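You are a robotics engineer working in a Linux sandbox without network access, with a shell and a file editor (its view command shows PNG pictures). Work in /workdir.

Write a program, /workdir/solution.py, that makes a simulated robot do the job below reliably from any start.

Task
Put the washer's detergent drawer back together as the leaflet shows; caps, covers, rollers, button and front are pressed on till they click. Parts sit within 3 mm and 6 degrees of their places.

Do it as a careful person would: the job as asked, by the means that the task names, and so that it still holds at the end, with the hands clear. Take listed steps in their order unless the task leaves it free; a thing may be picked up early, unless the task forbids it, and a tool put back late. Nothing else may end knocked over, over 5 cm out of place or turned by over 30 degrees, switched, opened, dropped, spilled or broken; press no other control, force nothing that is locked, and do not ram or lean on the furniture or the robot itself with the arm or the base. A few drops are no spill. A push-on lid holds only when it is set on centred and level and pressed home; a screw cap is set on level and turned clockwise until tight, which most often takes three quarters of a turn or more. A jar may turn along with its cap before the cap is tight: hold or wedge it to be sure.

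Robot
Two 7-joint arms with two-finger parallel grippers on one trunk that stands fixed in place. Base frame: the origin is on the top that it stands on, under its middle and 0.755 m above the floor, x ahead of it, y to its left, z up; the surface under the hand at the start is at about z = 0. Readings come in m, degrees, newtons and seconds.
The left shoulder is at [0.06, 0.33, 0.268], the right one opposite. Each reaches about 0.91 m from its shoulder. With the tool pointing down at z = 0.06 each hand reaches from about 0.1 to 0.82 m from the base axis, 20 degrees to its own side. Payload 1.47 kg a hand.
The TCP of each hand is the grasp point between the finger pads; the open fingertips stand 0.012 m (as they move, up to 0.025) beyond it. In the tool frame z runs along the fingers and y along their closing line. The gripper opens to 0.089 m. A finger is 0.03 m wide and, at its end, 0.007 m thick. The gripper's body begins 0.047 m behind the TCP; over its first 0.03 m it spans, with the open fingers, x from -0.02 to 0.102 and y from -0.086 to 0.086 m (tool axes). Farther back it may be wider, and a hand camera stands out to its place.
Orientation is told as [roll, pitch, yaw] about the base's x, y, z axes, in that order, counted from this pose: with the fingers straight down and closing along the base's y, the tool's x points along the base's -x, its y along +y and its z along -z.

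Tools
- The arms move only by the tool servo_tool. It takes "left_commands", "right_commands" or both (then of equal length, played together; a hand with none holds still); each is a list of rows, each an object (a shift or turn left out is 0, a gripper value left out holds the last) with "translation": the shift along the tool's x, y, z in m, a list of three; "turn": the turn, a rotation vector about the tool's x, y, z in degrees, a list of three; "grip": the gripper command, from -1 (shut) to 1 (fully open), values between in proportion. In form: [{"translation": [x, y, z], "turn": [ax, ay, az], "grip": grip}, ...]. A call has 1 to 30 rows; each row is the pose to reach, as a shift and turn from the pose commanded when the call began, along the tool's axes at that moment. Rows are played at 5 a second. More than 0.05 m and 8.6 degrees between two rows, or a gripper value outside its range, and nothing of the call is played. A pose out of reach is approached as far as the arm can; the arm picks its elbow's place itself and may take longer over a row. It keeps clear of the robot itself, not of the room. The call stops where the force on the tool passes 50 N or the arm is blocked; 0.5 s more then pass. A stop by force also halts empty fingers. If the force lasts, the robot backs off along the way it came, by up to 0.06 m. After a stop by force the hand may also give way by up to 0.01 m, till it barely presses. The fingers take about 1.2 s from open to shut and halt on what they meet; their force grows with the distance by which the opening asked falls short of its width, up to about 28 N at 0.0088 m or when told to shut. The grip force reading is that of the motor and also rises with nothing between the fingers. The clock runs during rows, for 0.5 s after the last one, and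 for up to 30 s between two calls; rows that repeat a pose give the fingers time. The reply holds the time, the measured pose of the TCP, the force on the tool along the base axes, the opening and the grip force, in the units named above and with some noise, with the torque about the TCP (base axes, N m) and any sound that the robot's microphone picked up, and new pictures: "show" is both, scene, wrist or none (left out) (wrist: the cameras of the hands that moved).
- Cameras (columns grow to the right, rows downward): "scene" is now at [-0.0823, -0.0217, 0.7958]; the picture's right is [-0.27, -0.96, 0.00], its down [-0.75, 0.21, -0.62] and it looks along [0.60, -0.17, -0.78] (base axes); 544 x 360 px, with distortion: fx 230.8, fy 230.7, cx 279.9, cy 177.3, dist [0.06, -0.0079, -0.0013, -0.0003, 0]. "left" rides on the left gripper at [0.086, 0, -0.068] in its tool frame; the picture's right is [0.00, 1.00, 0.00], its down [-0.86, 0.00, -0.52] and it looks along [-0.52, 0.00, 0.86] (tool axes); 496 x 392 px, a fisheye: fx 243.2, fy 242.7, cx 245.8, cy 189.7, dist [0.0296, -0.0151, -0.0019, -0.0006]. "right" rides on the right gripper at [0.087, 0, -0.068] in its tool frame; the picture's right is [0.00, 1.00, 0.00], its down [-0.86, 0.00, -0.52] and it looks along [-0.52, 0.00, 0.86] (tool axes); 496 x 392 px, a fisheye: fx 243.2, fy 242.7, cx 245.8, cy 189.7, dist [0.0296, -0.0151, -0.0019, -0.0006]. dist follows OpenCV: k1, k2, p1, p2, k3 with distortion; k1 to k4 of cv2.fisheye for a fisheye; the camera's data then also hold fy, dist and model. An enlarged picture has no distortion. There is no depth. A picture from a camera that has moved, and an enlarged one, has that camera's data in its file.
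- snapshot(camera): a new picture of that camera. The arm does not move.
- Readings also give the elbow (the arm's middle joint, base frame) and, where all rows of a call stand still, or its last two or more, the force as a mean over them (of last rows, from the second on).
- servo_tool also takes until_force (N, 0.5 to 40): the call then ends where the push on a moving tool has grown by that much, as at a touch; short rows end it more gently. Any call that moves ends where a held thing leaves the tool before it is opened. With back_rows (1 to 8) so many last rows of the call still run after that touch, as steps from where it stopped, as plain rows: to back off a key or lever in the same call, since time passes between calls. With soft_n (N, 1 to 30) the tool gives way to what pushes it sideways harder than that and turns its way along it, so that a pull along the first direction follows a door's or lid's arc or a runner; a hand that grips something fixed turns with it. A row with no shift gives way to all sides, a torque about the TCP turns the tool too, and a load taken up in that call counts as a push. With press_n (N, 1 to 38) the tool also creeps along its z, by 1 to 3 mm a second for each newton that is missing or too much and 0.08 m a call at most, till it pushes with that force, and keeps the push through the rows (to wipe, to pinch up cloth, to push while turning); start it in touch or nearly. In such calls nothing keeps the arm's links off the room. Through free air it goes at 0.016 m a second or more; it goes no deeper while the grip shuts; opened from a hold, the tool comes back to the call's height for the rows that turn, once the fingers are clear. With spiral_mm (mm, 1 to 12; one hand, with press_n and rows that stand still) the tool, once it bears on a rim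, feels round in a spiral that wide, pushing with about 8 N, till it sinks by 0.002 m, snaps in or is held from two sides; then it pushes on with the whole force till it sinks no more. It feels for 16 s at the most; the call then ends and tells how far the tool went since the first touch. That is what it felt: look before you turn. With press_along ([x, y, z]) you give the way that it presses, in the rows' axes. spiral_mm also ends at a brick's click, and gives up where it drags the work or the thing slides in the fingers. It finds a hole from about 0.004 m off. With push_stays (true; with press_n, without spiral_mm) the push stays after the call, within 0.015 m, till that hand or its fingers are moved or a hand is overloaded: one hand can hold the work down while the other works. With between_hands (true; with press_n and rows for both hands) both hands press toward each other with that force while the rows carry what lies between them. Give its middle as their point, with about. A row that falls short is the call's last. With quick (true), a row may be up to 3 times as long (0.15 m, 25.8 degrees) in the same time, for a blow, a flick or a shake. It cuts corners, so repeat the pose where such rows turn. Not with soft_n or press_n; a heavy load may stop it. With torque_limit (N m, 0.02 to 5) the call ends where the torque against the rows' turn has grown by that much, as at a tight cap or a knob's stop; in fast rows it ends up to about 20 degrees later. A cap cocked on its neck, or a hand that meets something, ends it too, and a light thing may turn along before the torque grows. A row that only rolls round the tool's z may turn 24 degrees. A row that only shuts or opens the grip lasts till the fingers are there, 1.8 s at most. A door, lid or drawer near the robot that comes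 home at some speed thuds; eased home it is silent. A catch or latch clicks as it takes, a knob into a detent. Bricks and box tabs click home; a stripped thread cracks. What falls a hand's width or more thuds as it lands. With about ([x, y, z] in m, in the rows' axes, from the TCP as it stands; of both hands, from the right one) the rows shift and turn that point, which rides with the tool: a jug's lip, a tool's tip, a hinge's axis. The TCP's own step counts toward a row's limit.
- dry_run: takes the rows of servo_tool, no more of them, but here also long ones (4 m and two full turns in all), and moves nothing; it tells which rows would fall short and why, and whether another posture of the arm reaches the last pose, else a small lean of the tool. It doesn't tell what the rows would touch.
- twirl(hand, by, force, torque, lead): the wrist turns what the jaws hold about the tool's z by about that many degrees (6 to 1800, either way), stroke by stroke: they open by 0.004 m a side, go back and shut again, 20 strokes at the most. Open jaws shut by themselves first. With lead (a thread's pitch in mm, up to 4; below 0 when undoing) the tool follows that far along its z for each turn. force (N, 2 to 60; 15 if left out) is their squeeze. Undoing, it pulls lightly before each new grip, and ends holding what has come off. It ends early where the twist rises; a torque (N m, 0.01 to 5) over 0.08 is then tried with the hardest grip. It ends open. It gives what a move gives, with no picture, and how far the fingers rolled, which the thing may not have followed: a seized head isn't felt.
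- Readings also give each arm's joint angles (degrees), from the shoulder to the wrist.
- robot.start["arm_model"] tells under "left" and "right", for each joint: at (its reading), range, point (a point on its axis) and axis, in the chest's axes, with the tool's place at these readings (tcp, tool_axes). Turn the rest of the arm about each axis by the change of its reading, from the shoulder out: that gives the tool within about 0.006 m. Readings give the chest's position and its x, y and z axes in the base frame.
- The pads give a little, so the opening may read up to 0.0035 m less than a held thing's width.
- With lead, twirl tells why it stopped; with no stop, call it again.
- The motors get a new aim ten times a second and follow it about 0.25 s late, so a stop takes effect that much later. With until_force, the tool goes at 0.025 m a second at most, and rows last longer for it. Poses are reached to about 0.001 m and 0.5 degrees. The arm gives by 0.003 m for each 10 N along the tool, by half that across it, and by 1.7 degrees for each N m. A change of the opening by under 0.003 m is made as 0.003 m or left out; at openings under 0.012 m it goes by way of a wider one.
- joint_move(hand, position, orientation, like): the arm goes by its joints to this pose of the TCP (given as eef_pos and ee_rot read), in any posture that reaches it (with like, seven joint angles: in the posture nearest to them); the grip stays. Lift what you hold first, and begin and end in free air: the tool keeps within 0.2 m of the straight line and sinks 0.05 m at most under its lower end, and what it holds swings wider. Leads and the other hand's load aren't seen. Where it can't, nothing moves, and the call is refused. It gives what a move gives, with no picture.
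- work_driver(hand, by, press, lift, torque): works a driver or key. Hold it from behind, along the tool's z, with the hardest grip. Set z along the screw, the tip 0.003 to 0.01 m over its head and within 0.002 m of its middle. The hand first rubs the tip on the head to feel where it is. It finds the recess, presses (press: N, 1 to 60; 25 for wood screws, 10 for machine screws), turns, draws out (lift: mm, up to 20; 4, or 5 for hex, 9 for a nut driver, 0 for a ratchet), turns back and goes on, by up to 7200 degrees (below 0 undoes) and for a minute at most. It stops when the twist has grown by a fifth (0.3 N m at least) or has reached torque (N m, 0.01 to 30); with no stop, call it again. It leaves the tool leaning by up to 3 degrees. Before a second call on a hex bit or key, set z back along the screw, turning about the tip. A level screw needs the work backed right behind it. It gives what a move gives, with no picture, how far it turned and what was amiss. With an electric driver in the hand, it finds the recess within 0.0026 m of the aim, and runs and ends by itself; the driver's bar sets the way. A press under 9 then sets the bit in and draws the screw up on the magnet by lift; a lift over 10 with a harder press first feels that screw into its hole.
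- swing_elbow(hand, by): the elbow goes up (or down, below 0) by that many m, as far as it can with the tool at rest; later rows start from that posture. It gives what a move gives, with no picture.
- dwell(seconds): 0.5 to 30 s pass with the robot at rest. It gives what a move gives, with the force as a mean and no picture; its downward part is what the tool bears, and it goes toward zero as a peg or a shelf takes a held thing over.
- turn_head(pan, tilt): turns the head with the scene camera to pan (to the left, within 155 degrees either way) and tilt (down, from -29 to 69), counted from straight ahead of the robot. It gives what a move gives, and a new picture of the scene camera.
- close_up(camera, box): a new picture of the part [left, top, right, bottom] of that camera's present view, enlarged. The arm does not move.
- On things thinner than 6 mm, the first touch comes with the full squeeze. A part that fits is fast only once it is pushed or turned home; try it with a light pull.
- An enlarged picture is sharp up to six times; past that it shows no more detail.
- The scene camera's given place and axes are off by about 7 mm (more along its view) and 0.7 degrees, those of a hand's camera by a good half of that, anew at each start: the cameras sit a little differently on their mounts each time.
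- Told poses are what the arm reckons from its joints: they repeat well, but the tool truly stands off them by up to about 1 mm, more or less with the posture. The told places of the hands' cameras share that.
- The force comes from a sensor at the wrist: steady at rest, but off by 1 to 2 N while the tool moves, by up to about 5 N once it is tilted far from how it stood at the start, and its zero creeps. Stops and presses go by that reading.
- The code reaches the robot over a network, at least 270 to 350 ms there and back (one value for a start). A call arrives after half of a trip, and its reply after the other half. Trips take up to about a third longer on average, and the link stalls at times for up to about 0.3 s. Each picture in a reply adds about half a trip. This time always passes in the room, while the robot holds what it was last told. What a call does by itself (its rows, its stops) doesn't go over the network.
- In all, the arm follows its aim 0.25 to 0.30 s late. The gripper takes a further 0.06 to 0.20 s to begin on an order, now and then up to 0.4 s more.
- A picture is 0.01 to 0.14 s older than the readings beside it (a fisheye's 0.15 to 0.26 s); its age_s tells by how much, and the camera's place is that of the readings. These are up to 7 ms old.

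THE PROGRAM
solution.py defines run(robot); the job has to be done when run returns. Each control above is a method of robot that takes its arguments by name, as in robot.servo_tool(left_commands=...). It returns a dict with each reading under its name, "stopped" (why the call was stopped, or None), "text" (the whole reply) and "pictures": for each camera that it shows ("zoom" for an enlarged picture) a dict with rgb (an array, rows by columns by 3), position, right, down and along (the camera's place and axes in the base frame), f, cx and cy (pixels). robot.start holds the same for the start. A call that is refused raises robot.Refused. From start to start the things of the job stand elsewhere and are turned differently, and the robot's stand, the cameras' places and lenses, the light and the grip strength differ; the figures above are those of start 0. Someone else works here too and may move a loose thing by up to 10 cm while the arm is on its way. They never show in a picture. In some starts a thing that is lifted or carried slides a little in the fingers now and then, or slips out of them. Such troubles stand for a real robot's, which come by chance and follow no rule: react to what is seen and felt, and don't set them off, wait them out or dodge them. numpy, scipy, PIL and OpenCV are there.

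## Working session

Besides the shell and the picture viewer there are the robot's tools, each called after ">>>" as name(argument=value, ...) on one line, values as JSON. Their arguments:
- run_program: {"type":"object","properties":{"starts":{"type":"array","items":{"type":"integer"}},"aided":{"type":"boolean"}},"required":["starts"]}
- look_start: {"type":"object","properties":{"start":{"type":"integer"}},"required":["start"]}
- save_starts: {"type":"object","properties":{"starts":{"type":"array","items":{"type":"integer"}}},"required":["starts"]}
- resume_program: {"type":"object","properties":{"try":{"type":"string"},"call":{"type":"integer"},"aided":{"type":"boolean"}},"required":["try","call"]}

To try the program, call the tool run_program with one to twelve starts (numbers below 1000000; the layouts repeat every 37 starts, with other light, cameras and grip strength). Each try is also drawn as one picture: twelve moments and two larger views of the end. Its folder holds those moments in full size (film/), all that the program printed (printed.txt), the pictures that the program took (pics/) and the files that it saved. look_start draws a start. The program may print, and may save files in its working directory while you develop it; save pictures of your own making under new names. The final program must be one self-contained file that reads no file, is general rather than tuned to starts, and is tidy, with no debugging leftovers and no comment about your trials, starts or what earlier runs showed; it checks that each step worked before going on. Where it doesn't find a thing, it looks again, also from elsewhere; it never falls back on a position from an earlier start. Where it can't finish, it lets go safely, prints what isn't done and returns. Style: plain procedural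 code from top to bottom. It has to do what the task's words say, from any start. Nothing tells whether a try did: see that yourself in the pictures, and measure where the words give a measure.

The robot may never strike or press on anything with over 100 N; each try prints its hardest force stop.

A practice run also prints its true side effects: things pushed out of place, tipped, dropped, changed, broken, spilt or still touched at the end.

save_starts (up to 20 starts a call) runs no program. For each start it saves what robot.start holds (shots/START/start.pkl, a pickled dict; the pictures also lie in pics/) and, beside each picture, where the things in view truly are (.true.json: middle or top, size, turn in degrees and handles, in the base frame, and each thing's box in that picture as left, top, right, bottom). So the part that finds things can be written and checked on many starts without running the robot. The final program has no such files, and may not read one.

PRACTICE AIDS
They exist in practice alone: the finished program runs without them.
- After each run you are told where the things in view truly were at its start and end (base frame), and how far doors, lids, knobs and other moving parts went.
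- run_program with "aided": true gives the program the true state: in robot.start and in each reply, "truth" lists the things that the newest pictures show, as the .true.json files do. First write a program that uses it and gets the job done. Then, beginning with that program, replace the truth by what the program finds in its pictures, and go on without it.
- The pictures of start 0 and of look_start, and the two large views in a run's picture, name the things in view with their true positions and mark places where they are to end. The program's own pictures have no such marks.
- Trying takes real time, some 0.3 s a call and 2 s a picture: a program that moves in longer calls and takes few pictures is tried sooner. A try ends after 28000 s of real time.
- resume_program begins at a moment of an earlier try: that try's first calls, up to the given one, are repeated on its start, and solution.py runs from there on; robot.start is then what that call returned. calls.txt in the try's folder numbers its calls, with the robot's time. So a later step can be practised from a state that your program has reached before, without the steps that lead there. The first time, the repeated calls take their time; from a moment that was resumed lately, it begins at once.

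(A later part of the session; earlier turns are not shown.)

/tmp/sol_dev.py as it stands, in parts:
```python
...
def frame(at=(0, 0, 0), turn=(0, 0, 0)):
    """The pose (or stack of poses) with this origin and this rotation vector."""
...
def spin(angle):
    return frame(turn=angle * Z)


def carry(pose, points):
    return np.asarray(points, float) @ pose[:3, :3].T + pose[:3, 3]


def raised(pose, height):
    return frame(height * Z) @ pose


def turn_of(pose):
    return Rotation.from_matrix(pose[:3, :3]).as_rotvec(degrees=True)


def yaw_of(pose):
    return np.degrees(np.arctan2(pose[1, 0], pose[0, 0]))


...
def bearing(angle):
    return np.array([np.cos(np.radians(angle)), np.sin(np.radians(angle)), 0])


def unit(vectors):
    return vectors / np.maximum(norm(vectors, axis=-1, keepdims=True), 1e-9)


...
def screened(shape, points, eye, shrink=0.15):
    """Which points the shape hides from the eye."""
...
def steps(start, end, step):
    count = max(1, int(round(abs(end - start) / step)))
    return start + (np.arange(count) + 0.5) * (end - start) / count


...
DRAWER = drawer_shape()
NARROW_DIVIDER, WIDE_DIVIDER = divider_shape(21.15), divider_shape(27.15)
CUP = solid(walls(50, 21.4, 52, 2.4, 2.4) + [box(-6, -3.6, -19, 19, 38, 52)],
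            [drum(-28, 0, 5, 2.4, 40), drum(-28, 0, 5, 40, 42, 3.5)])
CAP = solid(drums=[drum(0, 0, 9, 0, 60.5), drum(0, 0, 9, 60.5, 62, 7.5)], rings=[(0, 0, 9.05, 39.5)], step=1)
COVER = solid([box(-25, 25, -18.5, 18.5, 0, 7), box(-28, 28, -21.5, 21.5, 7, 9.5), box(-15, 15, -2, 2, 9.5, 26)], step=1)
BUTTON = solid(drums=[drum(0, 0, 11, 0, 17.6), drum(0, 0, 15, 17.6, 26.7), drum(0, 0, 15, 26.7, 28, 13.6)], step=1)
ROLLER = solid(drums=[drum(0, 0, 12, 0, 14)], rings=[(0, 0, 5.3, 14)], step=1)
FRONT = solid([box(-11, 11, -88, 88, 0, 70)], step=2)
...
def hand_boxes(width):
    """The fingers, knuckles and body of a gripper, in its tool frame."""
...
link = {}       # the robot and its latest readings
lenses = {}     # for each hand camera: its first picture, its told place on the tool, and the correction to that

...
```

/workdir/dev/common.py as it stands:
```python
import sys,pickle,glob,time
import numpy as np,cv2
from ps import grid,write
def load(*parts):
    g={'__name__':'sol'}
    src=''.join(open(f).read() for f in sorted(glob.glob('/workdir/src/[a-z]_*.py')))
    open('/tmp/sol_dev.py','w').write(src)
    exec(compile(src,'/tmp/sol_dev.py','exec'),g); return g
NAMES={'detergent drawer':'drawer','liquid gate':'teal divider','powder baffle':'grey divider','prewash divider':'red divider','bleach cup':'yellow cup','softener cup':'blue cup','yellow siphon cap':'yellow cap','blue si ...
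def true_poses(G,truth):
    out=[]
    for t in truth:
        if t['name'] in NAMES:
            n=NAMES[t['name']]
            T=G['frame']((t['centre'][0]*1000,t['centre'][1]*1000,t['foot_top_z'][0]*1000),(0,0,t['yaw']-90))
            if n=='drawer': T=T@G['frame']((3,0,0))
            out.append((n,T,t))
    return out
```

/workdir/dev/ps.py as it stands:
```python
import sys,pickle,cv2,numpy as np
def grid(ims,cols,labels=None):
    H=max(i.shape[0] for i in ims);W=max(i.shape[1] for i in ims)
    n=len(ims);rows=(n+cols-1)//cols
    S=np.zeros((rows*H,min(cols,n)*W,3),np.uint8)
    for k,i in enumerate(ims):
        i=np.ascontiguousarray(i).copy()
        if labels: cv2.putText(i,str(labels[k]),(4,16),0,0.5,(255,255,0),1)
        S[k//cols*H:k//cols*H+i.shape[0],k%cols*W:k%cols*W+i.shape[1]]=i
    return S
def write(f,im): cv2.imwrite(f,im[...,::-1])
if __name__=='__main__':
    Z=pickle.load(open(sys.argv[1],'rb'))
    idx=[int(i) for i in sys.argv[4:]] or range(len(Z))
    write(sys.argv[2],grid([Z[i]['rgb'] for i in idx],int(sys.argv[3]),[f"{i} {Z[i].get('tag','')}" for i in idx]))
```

```bash
cd /workdir/src && cat > c_vision.py <<'EOF'


# ---------------------------------------------------------------------------------- seeing

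# Ranges of hue, saturation and value.
COLOURS = {
    "blue": ((197, 245), (0.14, 2), (0.06, 2)), "yellow": ((33, 66), (0.33, 2), (0.12, 2)),
    "orange": ((13, 32), (0.38, 2), (0.5, 2)), "red": ((-20, 11), (0.4, 2), (0.12, 2)),
    "teal": ((160, 203), (0.25, 2), (0.1, 2)), "grey": ((-99, 399), (-1, 0.27), (0.17, 0.8)),
    "black": ((-99, 399), (-1, 0.42), (-1, 0.48)), "white": ((-99, 399), (-1, 0.36), (0.3, 2)),
    "green": ((85, 155), (0.2, 2), (0.08, 2))}
LEVEL = np.array([1, 1, 0, 0, 0, 1])


def eye_pose(view):
    return view["told"] @ lenses[view["hand"]]["correction"]


def project(view, points):
    seen = carry(inv(eye_pose(view)), points)
    return view["centre"] + view["f"] * seen[..., :2] / np.maximum(seen[..., 2:], 1)


def rays(view, pixels):
    return np.c_[(pixels - view["centre"]) / view["f"], np.ones(len(pixels))] @ eye_pose(view)[:3, :3].T


def pixel_size(view, point):
    return carry(inv(eye_pose(view)), point)[2] / view["f"]


def in_picture(view, pixels, border=6):
    return ((pixels > border) & (pixels < np.array(view["rgb"].shape[1::-1]) - 1 - border)).all(-1)


def smooth(view):
    if "smooth" not in view:
        view["smooth"] = cv2.GaussianBlur(view["rgb"].astype(np.float32), (0, 0), 0.9)
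    return view["smooth"]


def likeness(view, colour):
    """For each pixel, from 0 to 1, how well it has this colour."""
    if colour not in view:
        hue, saturation, value = cv2.split(cv2.cvtColor(smooth(view) / 255, cv2.COLOR_RGB2HSV))
        view[colour] = 1
        for channel, (low, high), soft in zip(((hue + 60) % 360 - 60, saturation, value), COLOURS[colour], (6, 0.1, 0.1)):
            view[colour] = view[colour] * np.clip(np.minimum(channel - low, high - channel) / soft + 0.5, 0, 1)
    return view[colour]


def edge_distances(view):
    """For each of eight directions, how many pixels it is to the next edge that faces that way."""
    if "edges" not in view:
        gx, gy = (cv2.Sobel(smooth(view), cv2.CV_32F, 1 - i, i, scale=1 / 4) for i in (0, 1))
        xx, xy, yy = (cv2.GaussianBlur((a * b).sum(2), (0, 0), 0.8) for a, b in ((gx, gx), (gx, gy), (gy, gy)))
        strength, angle = np.hypot(xx - yy, 2 * xy) ** 0.5, np.arctan2(2 * xy, xx - yy) / 2
        rows, columns = np.indices(strength.shape, dtype=np.float32)
        ridge = strength > max(5, 2.5 * np.median(strength))
        for side in (-1, 1):
            ridge &= strength >= cv2.remap(strength, columns + side * np.cos(angle), rows + side * np.sin(angle), cv2.INTER_LINEAR)
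        view["edges"] = np.array([cv2.distanceTransform(
            1 - (ridge & (np.cos(2 * (angle - way * np.pi / 8)) > 0.7)).astype(np.uint8), cv2.DIST_L2, 3) for way in range(8)])
    return view["edges"]


def in_sight(view, points, others):
    """Which points lie in the picture, hidden neither by the hand nor by the other things."""
    eye = eye_pose(view)[:3, 3]
    seen = in_picture(view, project(view, points))
    fingers = {"boxes": np.array(hand_boxes(view["width"])), "drums": np.zeros((0, 6))}
    for shape, pose in [(fingers, view["tool"])] + list(others):
        back = inv(pose)
        seen[seen] = ~screened(shape, carry(back, points[seen]), carry(back, eye))
    return seen


def outline(shape, pose, view, others=(), most=700):
    """The shape's visible edge points (in its own frame), their pixels and the edges' normals in the picture."""
    eye = carry(inv(pose), eye_pose(view)[:3, 3])
    points, along = [shape["points"]], [shape["along"]]
    for x, y, r0, r1, z0, z1 in shape["drums"][shape["drums"][:, 2] == shape["drums"][:, 3]]:
        toward = np.degrees(np.arctan2(eye[1] - y, eye[0] - x))
        half = np.degrees(np.arccos(min(1, r0 / (1e-6 + np.hypot(eye[0] - x, eye[1] - y)))))
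        for side in (-1, 1):
            points.append(np.array([[x, y, z] for z in steps(z0, z1, shape["step"])]) + r0 * bearing(toward + side * half))
            along.append(np.tile(Z, (len(points[-1]), 1)))
    points, along = np.vstack(points), np.vstack(along)
    keep = np.flatnonzero(in_picture(view, project(view, carry(pose, points)))
                          & (norm(np.cross(along, unit(points - eye)), axis=1) > 0.25))
    keep = keep[::1 + len(keep) // (2 * most)]
    keep = keep[~screened(shape, points[keep], eye)]
    keep = keep[in_sight(view, carry(pose, points[keep]), others)]
    pixels = project(view, carry(pose, points[keep]))
    run = unit(project(view, carry(pose, points[keep] + 0.3 * along[keep])) - pixels)
    return points[keep], pixels, run[:, ::-1] * [-1, 1]


def probes(shape, pose, view, others=(), most=130):
    """Edge points with their directions, and points just inside and just outside the shape's image."""
    points, pixels, normals = outline(shape, pose, view, others, most)
    eye, points = eye_pose(view), carry(pose, points)
    ways = np.round(np.arctan2(normals[:, 1], normals[:, 0]) * 8 / np.pi).astype(int) % 8
    across = normals @ eye[:3, :2].T
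    size = pixel_size(view, carry(pose, shape["middle"]))
    beside = []
    for gap, wanted in (max(1.2, 1.2 * size), True), (max(2.5, 3 * size), False):
        both = np.vstack([points + gap * across, points - gap * across])
        far = carry(inv(pose), 3 * both - 2 * eye[:3, 3])
        beside.append(both[screened(shape, far, carry(inv(pose), eye[:3, 3]), 0) == wanted])
    inner, outer = beside[0][::2], beside[1]
    return points, ways, inner, outer[in_sight(view, outer, others)]


def agreement(view, colour, probe, motions, tolerance):
    """How well edges and colour bear out the probes after each of these motions."""
    points, ways, inner, outer = probe
    if min(len(points), len(inner)) < 6:
        return np.zeros(len(motions))
    to_eye = (inv(eye_pose(view)) @ motions)[:, :3].astype(np.float32)
    seen = to_eye[:, :, :3] @ np.vstack([points, inner, outer]).T.astype(np.float32) + to_eye[:, :, 3:]
    scale = view["f"] / np.maximum(seen[:, 2], 1)
    height, width = view["rgb"].shape[:2]
    columns = (seen[:, 0] * scale + (view["centre"][0] + 0.5)).clip(0, width - 1).astype(np.int32)
    rows = (seen[:, 1] * scale + (view["centre"][1] + 0.5)).clip(0, height - 1).astype(np.int32)
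    count = len(points)
    reach = max(1.5, tolerance / pixel_size(view, points.mean(0)))
    on_edge = np.maximum(0, 1 - (edge_distances(view)[ways, rows[:, :count], columns[:, :count]] / reach) ** 2).mean(1)
    like = likeness(view, colour)[rows[:, count:], columns[:, count:]]
    return on_edge + 0.6 * like[:, :len(inner)].mean(1) - 0.4 * like[:, len(inner):].sum(1) / max(1, len(outer))


def nudged(basis, twists):
    """The motions that shift and turn by these twists along and about the axes of the basis."""
    return basis @ frame(twists[..., :3], twists[..., 3:]) @ inv(basis)


def hunt(shape, colour, pose, views, slack, basis=None, others=(), tries=700):
    """The pose near the given one that agrees best with the views; slack says how far each of six motions may go."""
    basis = frame(carry(pose, shape["middle"])) if basis is None else basis
    dice, slack = np.random.default_rng(0), np.asarray(slack, float)
    marks = [probes(shape, pose, view, others) for view in views]
    sway = max(slack[:3].max(), np.radians(slack[3:].max()) * shape["radius"] / 2)
    twists = np.zeros((1, 6))
    for scale in 1, 0.4, 0.16, 0.07:
        twists = np.vstack([twists, twists[dice.integers(len(twists), size=tries)] + scale * slack * dice.normal(size=(tries, 6))])
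        motions = nudged(basis, twists)
        score = np.mean([agreement(view, colour, probe, motions, 0.7 * scale * sway) for view, probe in zip(views, marks)], 0)
        score -= 0.01 * ((twists / np.maximum(slack, 1e-6)) ** 2).sum(1)
        twists = twists[np.argsort(-score)[:12]]
    return nudged(basis, twists[0]) @ pose


def match(shape, pose, view, others, reach):
    """For each visible edge point, the picture's edge within reach (pixels): points, pixels, normals and weights."""
    points, pixels, normals = outline(shape, pose, view, others)
    if not len(points):
        return points, pixels, normals, np.zeros(0)
    offsets = np.arange(-reach - 1.5, reach + 1.6, 0.5)
    profile = 0
    for aside in -3, -1.5, 0, 1.5, 3:
        spots = ((pixels + aside * normals[:, ::-1] * [1, -1])[:, None] + offsets[:, None] * normals[:, None]).astype(np.float32)
        profile = profile + cv2.remap(smooth(view), spots[..., 0], spots[..., 1], cv2.INTER_LINEAR, borderMode=cv2.BORDER_REPLICATE) / 5
    slope = norm(profile[:, 4:] - profile[:, :-4], axis=2)
    offsets = offsets[3:-3]
    peaks = np.where((slope[:, 1:-1] > slope[:, :-2]) & (slope[:, 1:-1] >= slope[:, 2:]), slope[:, 1:-1], 0)
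    best, each = (peaks * np.exp(-1.4 * (offsets / reach) ** 2)).argmax(1), np.arange(len(points))
    before, top, after = (slope[each, best + i] for i in range(3))
    found = offsets[best] + np.clip(0.25 * (before - after) / np.minimum(before - 2 * top + after, -1e-6), -0.25, 0.25)
    return points, pixels + found[:, None] * normals, normals, np.clip((peaks[each, best] - 4) / 10, 0, 1)


def solve(pose, views, matches, slack, basis, scatter, lens_slack=0):
    """The twist of the thing, and of the camera on its mount, that lays the edge points best on their matches."""
    slack = np.r_[slack, lens_slack * np.array([5, 5, 5, 0.6, 0.6, 0.6])]
    free, twist = slack > 0, np.zeros(12)
    for _ in range(5):
        normal, pull = np.diag(1 / slack[free] ** 2), -twist[free] / slack[free] ** 2
        for view, (points, pixels, normals, weights) in zip(views, matches):
            to_eye = inv(eye_pose(view) @ frame(twist[6:9], twist[9:]))
            seen = carry(to_eye @ nudged(basis, twist[:6]) @ pose, points)
            flat, axes = seen[:, :2] / seen[:, 2:], to_eye @ basis
            miss = ((pixels - view["centre"] - view["f"] * flat) * normals).sum(1)
            slope = view["f"] / seen[:, 2:] * np.c_[normals, -(normals * flat).sum(1)]
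            change = np.c_[slope @ axes[:3, :3], np.radians(np.cross(seen - axes[:3, 3], slope) @ axes[:3, :3]),
                           -slope, -np.radians(np.cross(seen, slope))][:, free]
            weights = weights / (1 + (miss / scatter) ** 2) * min(1, 150 / max(1, len(miss)))
            normal, pull = normal + change.T @ (weights[:, None] * change), pull + change.T @ (weights * miss)
        twist[free] += np.linalg.solve(normal, pull)
    return twist


def refine(shape, pose, views, slack, basis=None, others=()):
    """Draws the pose onto the edges in the views."""
    basis = frame(carry(pose, shape["middle"])) if basis is None else basis
    fitted = pose
    for reach in 1.5, 0.9, 0.6:
        pixels = [max(2 + reach, reach / pixel_size(view, carry(pose, shape["middle"]))) for view in views]
        matches = [match(shape, fitted, view, others, within) for view, within in zip(views, pixels)]
        fitted = nudged(basis, solve(pose, views, matches, slack, basis, np.mean(pixels) / 4)[:6]) @ pose
    return fitted


def support(shape, colour, pose, views, others=()):
    """From 0 to 1, the share of the shape's visible edges that the views show, lessened where its colour is missing."""
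    shares, counts = [], []
    for view in views:
        near = max(1, 0.5 / pixel_size(view, carry(pose, shape["middle"])))
        points, pixels, normals, weights = match(shape, pose, view, others, 2.5 * near)
        inner = probes(shape, pose, view, others)[2]
        if min(len(points), len(inner)) >= 12:
            miss = norm(pixels - project(view, carry(pose, points)), axis=1)
            columns, rows = np.round(project(view, inner)).astype(int).clip(0, np.array(view["rgb"].shape[1::-1]) - 1).T
            coloured = likeness(view, colour)[rows, columns].mean()
            shares.append(np.mean(np.minimum(1, 2 * weights) * (miss < near)) * min(1, coloured / 0.5))
            counts.append(len(points))
    return float(np.average(shares, weights=counts)) if shares else 0.0


def fit(shape, colour, pose, views, slack, basis=None, others=()):
    """The best pose near the given one, and its support."""
    pose = refine(shape, hunt(shape, colour, pose, views, slack, basis, others), views, slack, basis, others)
    return pose, support(shape, colour, pose, views, others)


def candidates(shape, colour, view, restings, others=(), most=6):
    """Poses anywhere in the view at which the shape may lie; restings are its poses at the origin of the table."""
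    grid = np.clip(shape["radius"] / 9, 2.5, 7)
    table = rays(view, np.array([view["rgb"].shape[1::-1]]) / 2)[0]
    eye = eye_pose(view)[:3, 3]
    size = eye[2] / max(0.3, -table[2]) / view["f"]
    stride = max(1, int(grid / size))
    mask = cv2.morphologyEx((likeness(view, colour) > 0.4).astype(np.uint8), cv2.MORPH_OPEN, np.ones((2, 2)))
    mask = cv2.dilate(mask, np.ones((stride + 2, stride + 2)))
    _, labels, stats, _ = cv2.connectedComponentsWithStats(mask)
    found = []
    for label in 1 + np.argsort(-stats[1:, cv2.CC_STAT_AREA])[:14]:
        if stats[label, cv2.CC_STAT_AREA] * size ** 2 < 0.12 * shape["radius"] ** 2:
            break
        sights = rays(view, stride * np.argwhere(labels[::stride, ::stride] == label)[:, ::-1])
        sights = sights[sights[:, 2] < -0.2]
        for resting in restings:
            middle = carry(resting, shape["middle"])
            spots = eye + sights * ((middle[2] - eye[2]) / sights[:, 2:])
            spots = spots[(spots[:, 0] > 120) & (spots[:, 0] < 820) & (np.abs(spots[:, 1]) < 850)]
            spots = spots[in_sight(view, spots, others)][::1 + len(spots) // 1500]
            if len(spots):
                centre = spots[norm(spots - spots.mean(0), axis=1).argmin()]
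                pose = frame(centre - middle) @ resting
                motions = frame(spots - centre)
                score = agreement(view, colour, probes(shape, pose, view, most=90), motions, 1.3 * grid)
                found += [(score[i], motions[i] @ pose) for i in np.argsort(-score)[:3]]
    chosen = []
    for _, pose in sorted(found, key=lambda entry: -entry[0]):
        if all(apart(shape, pose, other) > 3 * grid for other in chosen):
            chosen.append(pose)
            if len(chosen) == most:
                break
    return chosen


def apart(shape, pose, other):
    """How far the shape's skin at most lies from where it is in the other pose."""
    points = shape["skin"][::1 + len(shape["skin"]) // 40]
    return norm(carry(pose, points) - carry(other, points), axis=1).max()
EOF
cd ../dev; cat > t_det.py <<'EOF'
from common import *
G=load();globals().update({k:v for k,v in G.items() if k!='__name__'})
SH={'drawer':(DRAWER,'white',360),'teal divider':(WIDE_DIVIDER,'teal',180),'grey divider':(WIDE_DIVIDER,'grey',180),'red divider':(NARROW_DIVIDER,'red',180),'yellow cup':(CUP,'yellow',360),'blue cup':(CUP,'blue',360),'yellow cap':(CAP,'yellow',1),'blue cap':(CAP,'blue',1),'yellow cover':(COVER,'yellow',180),'blue cover':(COVER,'blue',180),'roller':(ROLLER,'black',1),'button':(BUTTON,'orange',1),'front':(FRONT,'white',180)}
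np.set_printoptions(precision=1,suppress=True,linewidth=150)
def err(T,Tt): D=inv(Tt)@T; return np.r_[D[:3,3],yaw_of(D)]
def draw(v,items):
    im=v['rgb'].copy()
    for s,T in items:
        for u in outline(s,T,v)[1].round().astype(int): im[u[1],u[0]]=(255,0,255)
    return im
if __name__=='__main__':
  for st in sys.argv[1:]:
    D=pickle.load(open(f'../runs/011_start{st}/survey.pkl','rb'));lenses.update(D['lenses']);V=D['views']
    TP=true_poses(G,D['start']['truth']);Td=[T for n,T,_ in TP if n=='drawer'][0]
    t=time.time();C=candidates(DRAWER,'white',V[2],[spin(a) for a in range(0,360,5)],most=4);t1=time.time()
    F=[fit(DRAWER,'white',c,[V[2]],[5,5,5,.5,.5,3]) for c in C]
    print(st,round(t1-t,1),round(time.time()-t1,1),[(err(T,Td).round().tolist(),round(s,2)) for T,s in F])
    T=max(F,key=lambda f:f[1])[0];W=[V[i] for i in(2,3,6,7,8)]
    P=[fit(DRAWER,'white',T,[v],[6,6,5,.6,.6,1]) for v in W]
    M=[match(DRAWER,p[0],v,(),2.5) for p,v in zip(P,W)]
    T=frame(T[:3,3]*[1,1,0],yaw_of(T)*Z)
    for sc in(6,1,.7):
        B=frame(T[:3,3]);tw=solve(T,W,M,20*LEVEL,B,sc,1);T=nudged(B,tw[:6])@T;lenses['right']['correction']=lenses['right']['correction']@frame(tw[6:9],tw[9:])
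        M=[match(DRAWER,T,v,(),2.5) for v in W]
    c=lenses['right']['correction'];print('   ',np.round([p[1] for p in P],2).tolist(),[round(support(DRAWER,'white',T,[v]),2) for v in W],'mount',c[:3,3],turn_of(c).round(2).tolist(),'err',err(T,Td))
    pickle.dump(c,open(f'../runs/011_start{st}/mount.pkl','wb'))
EOF
python3 t_det.py 0 1 4 6 8 9 10 12 25 29
```

```text
0 4.9 0.4 [([-7.0, 0.0, 7.0, -0.0], 0.72), ([-7.0, 1.0, 5.0, 180.0], 0.61), ([-7.0, 0.0, 7.0, -0.0], 0.69), ([-7.0, 0.0, 7.0, -0.0], 0.72)]
    [0.72, 0.84, 0.89, 0.85, 0.89] [0.74, 0.85, 0.88, 0.83, 0.89] mount [-3.7 -6.9  1.7] [0.45, 0.38, -0.28] err [ 0.2 -0.   0.   0.2]
1 5.5 0.3 [([-1.0, 2.0, 1.0, 0.0], 0.78), ([-0.0, 1.0, 1.0, -180.0], 0.52), ([-1.0, 2.0, 1.0, 0.0], 0.76), ([-1.0, 2.0, 1.0, 0.0], 0.75)]
    [0.77, 0.86, 0.89, 0.79, 0.87] [0.76, 0.85, 0.89, 0.79, 0.88] mount [1.1 0.6 0.1] [0.07, 0.09, -0.06] err [-1.2  0.2  0.   0.3]
4 5.1 0.4 [([8.0, 2.0, 10.0, -0.0], 0.61), ([7.0, 1.0, 9.0, -180.0], 0.5), ([7.0, -0.0, 8.0, 180.0], 0.5), ([7.0, 2.0, 10.0, -0.0], 0.63)]
    [0.63, 0.73, 0.88, 0.77, 0.83] [0.68, 0.75, 0.87, 0.78, 0.81] mount [ 4.9  3.8 11.3] [0.67, -0.2, -0.1] err [ 1.8 -0.8  0.  -0. ]
6 4.7 0.4 [([-9.0, 1.0, -5.0, -0.0], 0.8), ([-12.0, 1.0, -6.0, -180.0], 0.59), ([-9.0, 1.0, -5.0, -0.0], 0.79), ([-8.0, 1.0, -5.0, -0.0], 0.8)]
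    [0.8, 0.86, 0.87, 0.85, 0.85] [0.79, 0.85, 0.88, 0.85, 0.85] mount [  5.9  -2.5 -10.9] [0.13, -0.64, -0.17] err [ 0.7 -0.6  0.  -0.2]
8 3.9 0.3 [([7.0, 3.0, 6.0, 0.0], 0.6), ([6.0, 3.0, 5.0, -180.0], 0.35), ([-383.0, -126.0, 1.0, -12.0], 0.28), ([13.0, 9.0, 5.0, 9.0], 0.33)]
    [0.62, 0.8, 0.87, 0.8, 0.86] [0.67, 0.77, 0.88, 0.81, 0.83] mount [1.8 1.2 6.8] [-0.11, 0.76, -0.52] err [-0.7  0.   0.   0.9]
9 2.0 0.4 [([0.0, 2.0, 4.0, -180.0], 0.64), ([1.0, 2.0, 4.0, -0.0], 0.82), ([0.0, 2.0, 4.0, 180.0], 0.65), ([18.0, 2.0, 4.0, 0.0], 0.46)]
    [0.8, 0.82, 0.9, 0.83, 0.82] [0.83, 0.83, 0.9, 0.82, 0.81] mount [2.8 0.3 4.1] [0.25, -0.13, 0.25] err [ 0.2 -0.2  0.  -0.4]
10 5.1 0.4 [([-1.0, 0.0, -1.0, 1.0], 0.81), ([-4.0, 0.0, -2.0, -179.0], 0.6), ([-1.0, -0.0, -1.0, -179.0], 0.61), ([-1.0, 0.0, -1.0, 1.0], 0.82)]
    [0.81, 0.87, 0.92, 0.81, 0.89] [0.81, 0.86, 0.92, 0.82, 0.89] mount [-1.2 -2.5 -2.7] [-0.15, -0.11, 0.25] err [1.2 0.7 0.  0.3]
12 2.2 0.4 [([4.0, -2.0, 1.0, -0.0], 0.77), ([4.0, -2.0, 1.0, -0.0], 0.79), ([5.0, -3.0, 2.0, 180.0], 0.59), ([4.0, -3.0, 1.0, -0.0], 0.81)]
    [0.8, 0.82, 0.9, 0.81, 0.87] [0.81, 0.81, 0.9, 0.81, 0.87] mount [-0.3  2.9  2.3] [-0.03, -0.19, 0.25] err [ 0.6 -1.2  0.  -0.6]
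25 6.3 0.4 [([-3.0, -3.0, 2.0, -0.0], 0.72), ([-2.0, -4.0, 3.0, 180.0], 0.48), ([-3.0, -3.0, 2.0, -0.0], 0.73), ([-5.0, -4.0, -1.0, 180.0], 0.5)]
    [0.73, 0.82, 0.81, 0.81, 0.85] [0.69, 0.82, 0.82, 0.82, 0.84] mount [-1.9 -2.1 -1.1] [0.11, 0.03, -0.19] err [ 0.2 -1.   0.  -0.2]
29 4.2 0.4 [([3.0, -2.0, 3.0, -0.0], 0.76), ([3.0, -3.0, 2.0, 180.0], 0.59), ([3.0, -3.0, 2.0, 180.0], 0.61), ([3.0, -2.0, 3.0, -0.0], 0.75)]
    [0.76, 0.84, 0.86, 0.8, 0.87] [0.73, 0.84, 0.85, 0.8, 0.87] mount [-2.3  0.2  3.6] [-0.19, 0.04, 0.1] err [-0.4 -0.5  0.  -0.3]
```

```bash
cd /workdir/dev; cat > t_det2.py <<'EOF'
from t_det import *
for st in sys.argv[1:]:
    D=pickle.load(open(f'../runs/011_start{st}/survey.pkl','rb'));lenses.update(D['lenses']);V=D['views']
    lenses['right']['correction']=pickle.load(open(f'../runs/011_start{st}/mount.pkl','rb'))
    TP=true_poses(G,D['start']['truth']);out=[];t=time.time()
    for vi in(0,4):
      v=V[vi];known=[(DRAWER,T) for n,T,_ in TP if n=='drawer']
      for n in (['front','red divider','grey divider','teal divider','roller'] if vi==0 else ['blue cup','yellow cup','blue cover','yellow cover','blue cap','yellow cap','button']):
        s,col,sym=SH[n]
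        C=candidates(s,col,v,[raised(spin(a),5) for a in range(0,sym,10)],known,most=5)
        F=[fit(s,col,c,[v],[3,3,0,0,0,5*(sym>1)],others=known) for c in C]
        good=[];bad=[0]
        for T,q in F:
            e=min((err(T,Tt) for m,Tt,_ in TP if m==n),key=lambda e:norm(e[:2]))
            e[3]=(e[3]+sym/2)%sym-sym/2
            (good.append((q,e,T)) if norm(e[:2])<4 and abs(e[3])<6 else bad.append(q))
        if good:
            q,e,T=max(good,key=lambda g:g[0]);known.append((s,T));out.append(f"{n[:8]} {q:.2f}/{max(bad):.2f} {norm(e[:2]):.1f}")
        else: out.append(f"{n} MISS/{max(bad):.2f}")
    print(st,round(time.time()-t),' | '.join(out))
EOF
python3 t_det2.py 0 1 4 6 8 9 10 12 25 29
```

```text
0 12 front 0.95/0.66 0.3 | red divi 0.20/0.07 1.1 | grey div 0.93/0.57 0.4 | teal div 0.80/0.48 0.6 | roller 0.79/0.64 0.8 | blue cup 0.75/0.63 0.5 | yellow c 0.74/0.65 0.2 | blue cov 0.94/0.88 0.6 | yellow c 0.97/0.95 0.6 | blue cap 0.89/0.58 0.9 | yellow c 0.75/0.56 0.6 | button 0.68/0.44 0.3
1 10 front 0.99/0.75 0.6 | red divi 0.17/0.03 0.5 | grey div 0.92/0.51 0.9 | teal div 0.42/0.21 1.4 | roller 0.87/0.75 0.7 | blue cup 0.81/0.73 2.6 | yellow c 0.65/0.59 2.8 | blue cov 0.97/0.63 2.1 | yellow c 0.98/0.88 1.9 | blue cap 0.91/0.62 2.3 | yellow c 0.94/0.51 2.2 | button 0.70/0.44 1.8
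4 11 front 0.96/0.46 2.1 | red divi 0.06/0.01 0.7 | grey div 0.56/0.68 1.7 | teal div 0.24/0.10 0.8 | roller 1.00/0.50 1.5 | blue cup 0.64/0.49 1.5 | yellow c 0.72/0.63 0.7 | blue cov 0.92/0.94 1.5 | yellow c 0.93/0.63 1.6 | blue cap 0.85/0.55 1.6 | yellow c 0.88/0.42 1.1 | button 0.76/0.36 1.5
6 12 front MISS/0.78 | red divider MISS/0.13 | grey div 0.65/0.57 3.1 | teal div 0.25/0.24 0.4 | roller 0.85/0.77 1.5 | blue cup 0.66/0.54 0.9 | yellow c 0.72/0.60 0.5 | blue cov 0.93/0.61 0.7 | yellow c 0.92/0.58 0.6 | blue cap 0.91/0.58 0.4 | yellow c 0.87/0.45 0.2 | button MISS/0.41
8 10 front 0.95/0.78 0.8 | red divider MISS/0.17 | grey divider MISS/0.61 | teal div 0.57/0.29 1.0 | roller 0.84/0.64 0.3 | blue cup 0.70/0.60 1.7 | yellow c 0.59/0.50 1.8 | blue cov 0.97/0.77 1.0 | yellow c 0.96/0.77 0.7 | blue cap 0.89/0.54 2.0 | yellow c 0.94/0.46 1.6 | button 0.65/0.48 2.1
9 10 front 0.99/0.40 0.6 | red divi 0.10/0.03 1.7 | grey divider MISS/0.56 | teal divider MISS/0.00 | roller 0.83/0.69 2.0 | blue cup 0.77/0.66 1.0 | yellow c 0.85/0.67 0.5 | blue cov 0.99/0.64 0.7 | yellow c 1.00/0.52 0.2 | blue cap 0.77/0.54 1.7 | yellow c 0.86/0.50 1.1 | button 0.70/0.37 1.0
10 11 front 0.99/0.82 2.6 | red divider MISS/0.18 | grey div 0.94/0.64 2.8 | teal divider MISS/0.07 | roller 0.86/0.79 2.5 | blue cup 0.84/0.73 0.6 | yellow c 0.69/0.62 0.3 | blue cov 0.97/0.70 1.2 | yellow c 0.98/0.87 0.8 | blue cap 0.90/0.63 1.2 | yellow c 0.97/0.53 1.4 | button 0.71/0.48 1.2
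12 9 front 0.93/0.82 1.2 | red divider MISS/0.13 | grey div 0.93/0.52 1.3 | teal divider MISS/0.00 | roller 0.90/0.68 2.0 | blue cup 0.81/0.69 0.8 | yellow c 0.71/0.62 0.6 | blue cov 0.98/0.35 0.8 | yellow c 0.93/0.93 1.2 | blue cap 0.87/0.55 0.6 | yellow c 0.94/0.58 1.0 | button 0.62/0.36 1.7
25 11 front 0.97/0.86 1.7 | red divi 0.08/0.16 2.0 | grey div 0.83/0.61 0.5 | teal div 0.32/0.26 1.1 | roller MISS/0.61 | blue cup 0.60/0.50 1.4 | yellow c 0.78/0.68 1.5 | blue cov 0.96/0.41 1.0 | yellow c 0.97/0.94 1.7 | blue cap 0.83/0.44 1.7 | yellow c 0.85/0.55 1.6 | button MISS/0.33
29 11 front 0.99/0.83 0.6 | red divider MISS/0.00 | grey div 0.94/0.62 0.7 | teal divider MISS/0.00 | roller 0.86/0.62 0.5 | blue cup 0.73/0.66 0.7 | yellow c 0.91/0.80 1.9 | blue cov 0.98/0.48 0.7 | yellow c 0.98/0.76 1.3 | blue cap 0.94/0.54 0.8 | yellow c 0.89/0.68 0.7 | button 0.67/0.43 0.2
```

```bash
cd /workdir/dev; cat > t3.py <<'EOF'
from t_det import *
ims=[]
for st in (0,4,6,9,10,29):
    D=pickle.load(open(f'../runs/011_start{st}/survey.pkl','rb'));lenses.update(D['lenses']);V=D['views']
    lenses['right']['correction']=pickle.load(open(f'../runs/011_start{st}/mount.pkl','rb'))
    TP=true_poses(G,D['start']['truth']);v=V[0]
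    T=[T for n,T,_ in TP if n=='grey divider'][0];u=project(v,T[:3,3]).astype(int)
    c=v['rgb'][u[1]-70:u[1]+70,u[0]-90:u[0]+90] if u[0]<400 else v['rgb'][u[1]-70:u[1]+70,-180:]
    ims.append(cv2.resize(c,None,fx=3,fy=3,interpolation=cv2.INTER_NEAREST))
    hsv=cv2.cvtColor(smooth(v)/255,cv2.COLOR_RGB2HSV)
    for n,T,_ in TP:
        if 'divider' in n:
            u=project(v,carry(T,[[0,0,50],[0,15,25],[0,-15,25]])).round().astype(int);print(st,n,np.round(hsv[u[:,1],u[:,0]]*[1,100,100]).tolist())
write('a.png',grid(ims,3))
EOF
python3 t3.py
```

```text
0 teal divider [[165.0, 59.0, 36.0], [163.0, 60.0, 33.0], [161.0, 58.0, 32.0]]
0 grey divider [[76.0, 13.0, 42.0], [87.0, 18.0, 38.0], [84.0, 17.0, 36.0]]
0 red divider [[11.0, 75.0, 52.0], [15.0, 75.0, 43.0], [13.0, 75.0, 45.0]]
4 teal divider [[163.0, 48.0, 43.0], [159.0, 54.0, 34.0], [148.0, 51.0, 32.0]]
4 grey divider [[37.0, 20.0, 45.0], [45.0, 21.0, 40.0], [54.0, 25.0, 35.0]]
4 red divider [[11.0, 71.0, 61.0], [13.0, 70.0, 54.0], [14.0, 76.0, 47.0]]
6 teal divider [[161.0, 50.0, 35.0], [162.0, 57.0, 30.0], [157.0, 53.0, 32.0]]
6 grey divider [[54.0, 17.0, 37.0], [66.0, 15.0, 33.0], [65.0, 17.0, 34.0]]
6 red divider [[12.0, 75.0, 52.0], [14.0, 71.0, 50.0], [17.0, 73.0, 42.0]]
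9 teal divider [[148.0, 57.0, 26.0], [149.0, 59.0, 22.0], [147.0, 56.0, 23.0]]
9 grey divider [[40.0, 24.0, 40.0], [56.0, 27.0, 29.0], [54.0, 29.0, 27.0]]
9 red divider [[10.0, 74.0, 51.0], [13.0, 79.0, 40.0], [11.0, 75.0, 41.0]]
10 teal divider [[162.0, 44.0, 41.0], [161.0, 52.0, 34.0], [158.0, 53.0, 34.0]]
10 grey divider [[39.0, 20.0, 48.0], [47.0, 22.0, 40.0], [47.0, 22.0, 37.0]]
10 red divider [[10.0, 78.0, 59.0], [12.0, 76.0, 53.0], [12.0, 76.0, 49.0]]
29 teal divider [[157.0, 57.0, 35.0], [158.0, 56.0, 32.0], [156.0, 56.0, 32.0]]
29 grey divider [[57.0, 21.0, 41.0], [71.0, 22.0, 38.0], [68.0, 23.0, 36.0]]
29 red divider [[12.0, 78.0, 59.0], [15.0, 77.0, 50.0], [14.0, 76.0, 49.0]]
```

View /workdir/dev/a.png

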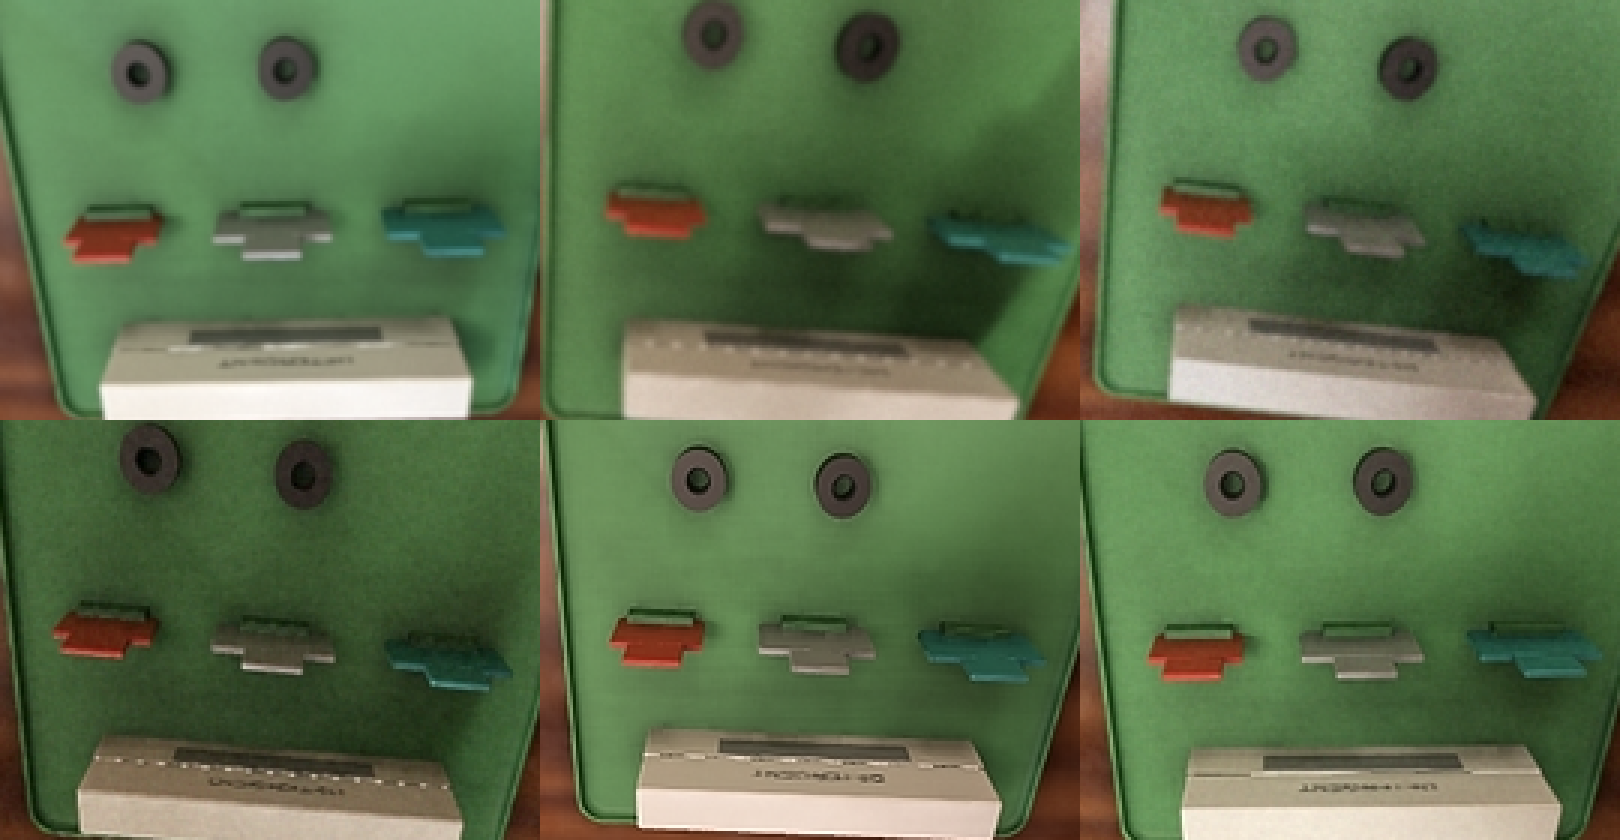

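```bash
cd /workdir/dev; cat > colstat.py <<'EOF'
from t_det import *
res={}
np.set_printoptions(precision=2,suppress=True,linewidth=170)
for st in (0,1,4,6,8,9,10,12,25,29):
    D=pickle.load(open(f'../runs/011_start{st}/survey.pkl','rb'));lenses.update(D['lenses']);V=D['views']
    lenses['right']['correction']=pickle.load(open(f'../runs/011_start{st}/mount.pkl','rb'))
    TP=true_poses(G,D['start']['truth']);Td=[T for n,T,_ in TP if n=='drawer'][0]
    W=[]
    for i in(2,3,6,7,8):
        v=V[i];P=DRAWER['skin'];P=P[P[:,2]<3.5];P=P[~screened(DRAWER,P,carry(inv(Td),eye_pose(v)[:3,3]))]
        u=project(v,carry(Td,P));u=u[in_picture(v,u)].round().astype(int);c=smooth(v)[u[:,1],u[:,0]];W.append(np.median(c/c.mean(1,keepdims=True),0))
    w=np.mean(W,0);print(st,w,np.std(W,0))
    for v in V[:9]:
        hsv=cv2.cvtColor((smooth(v)/w/255).astype(np.float32),cv2.COLOR_RGB2HSV);hsv[...,0]=(hsv[...,0]+60)%360-60
        if v['tag']=='near':
            m=(hsv[...,0]>90)&(hsv[...,0]<160)&(hsv[...,1]>.2)
            if m.mean()>.1: res.setdefault('tray',[]).append(hsv[m][::50])
            m=(hsv[...,0]<40)&(hsv[...,1]>.25);res.setdefault('table',[]).append(hsv[m][::50])
        for n,T,t in TP:
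            s=SH[n][0]
            if not in_picture(v,project(v,carry(T,s['middle'])),40) or norm(T[:2,3]-eye_pose(v)[:2,3])>260: continue
            oth=[(SH[m][0],U) for m,U,_ in TP if U is not T]
            p=probes(s,T,v,oth)[2]
            if len(p)<10: continue
            u=project(v,p);u=u[in_picture(v,u)].round().astype(int);res.setdefault(n.split()[0] if n.split()[0] in('blue','yellow') else n,[]).append(hsv[u[:,1],u[:,0]])
for n,r in res.items():
    r=np.vstack(r);print(n,len(r),*[np.percentile(r[:,i],[3,15,50,85,97]).round(2 if i else 0) for i in range(3)])
EOF
python3 colstat.py
```

```text
0 [1.05 1.   0.95] [0. 0. 0.]
1 [1.1  0.99 0.91] [0. 0. 0.]
4 [1.13 1.   0.87] [0.01 0.   0.01]
6 [1.08 0.99 0.93] [0. 0. 0.]
8 [1.05 0.99 0.96] [0. 0. 0.]
9 [1.13 1.   0.86] [0. 0. 0.]
10 [1.14 0.98 0.88] [0. 0. 0.]
12 [1.09 0.99 0.91] [0.01 0.   0.01]
25 [1.09 0.99 0.92] [0.01 0.   0.  ]
29 [1.11 1.01 0.88] [0.01 0.   0.01]
teal divider 2153 [134. 147. 165. 173. 180.] [0.43 0.47 0.53 0.59 0.61] [0.2  0.25 0.34 0.45 0.52]
grey divider 2126 [105. 116. 128. 162. 198.] [0.05 0.07 0.13 0.26 0.34] [0.25 0.31 0.42 0.57 0.72]
red divider 2940 [  6.  11.  20.  55. 109.] [0.27 0.37 0.58 0.71 0.75] [0.2  0.3  0.45 0.62 0.74]
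roller 4930 [-20.  96. 127. 187. 264.] [0.01 0.02 0.1  0.28 0.4 ] [0.09 0.16 0.26 0.38 0.48]
front 1526 [ 19.  60. 109. 202. 220.] [0.02 0.04 0.09 0.16 0.24] [0.28 0.41 0.64 0.88 1.01]
tray 27009 [114. 124. 129. 135. 141.] [0.28 0.32 0.36 0.4  0.46] [0.23 0.35 0.52 0.64 0.71]
table 65687 [13. 16. 19. 22. 24.] [0.27 0.34 0.51 0.63 0.71] [0.22 0.31 0.45 0.57 0.68]
drawer 8557 [  8.  26.  80. 212. 227.] [0.01 0.02 0.05 0.11 0.2 ] [0.27 0.38 0.62 0.87 1.02]
yellow 8647 [40. 46. 53. 65. 83.] [0.26 0.43 0.59 0.75 0.9 ] [0.26 0.39 0.59 0.79 0.91]
blue 6052 [165. 195. 212. 217. 220.] [0.35 0.45 0.6  0.71 0.82] [0.2  0.3  0.5  0.74 0.89]
button 1714 [23. 24. 27. 40. 72.] [0.32 0.47 0.57 0.64 0.7 ] [0.31 0.43 0.66 0.81 0.91]
```

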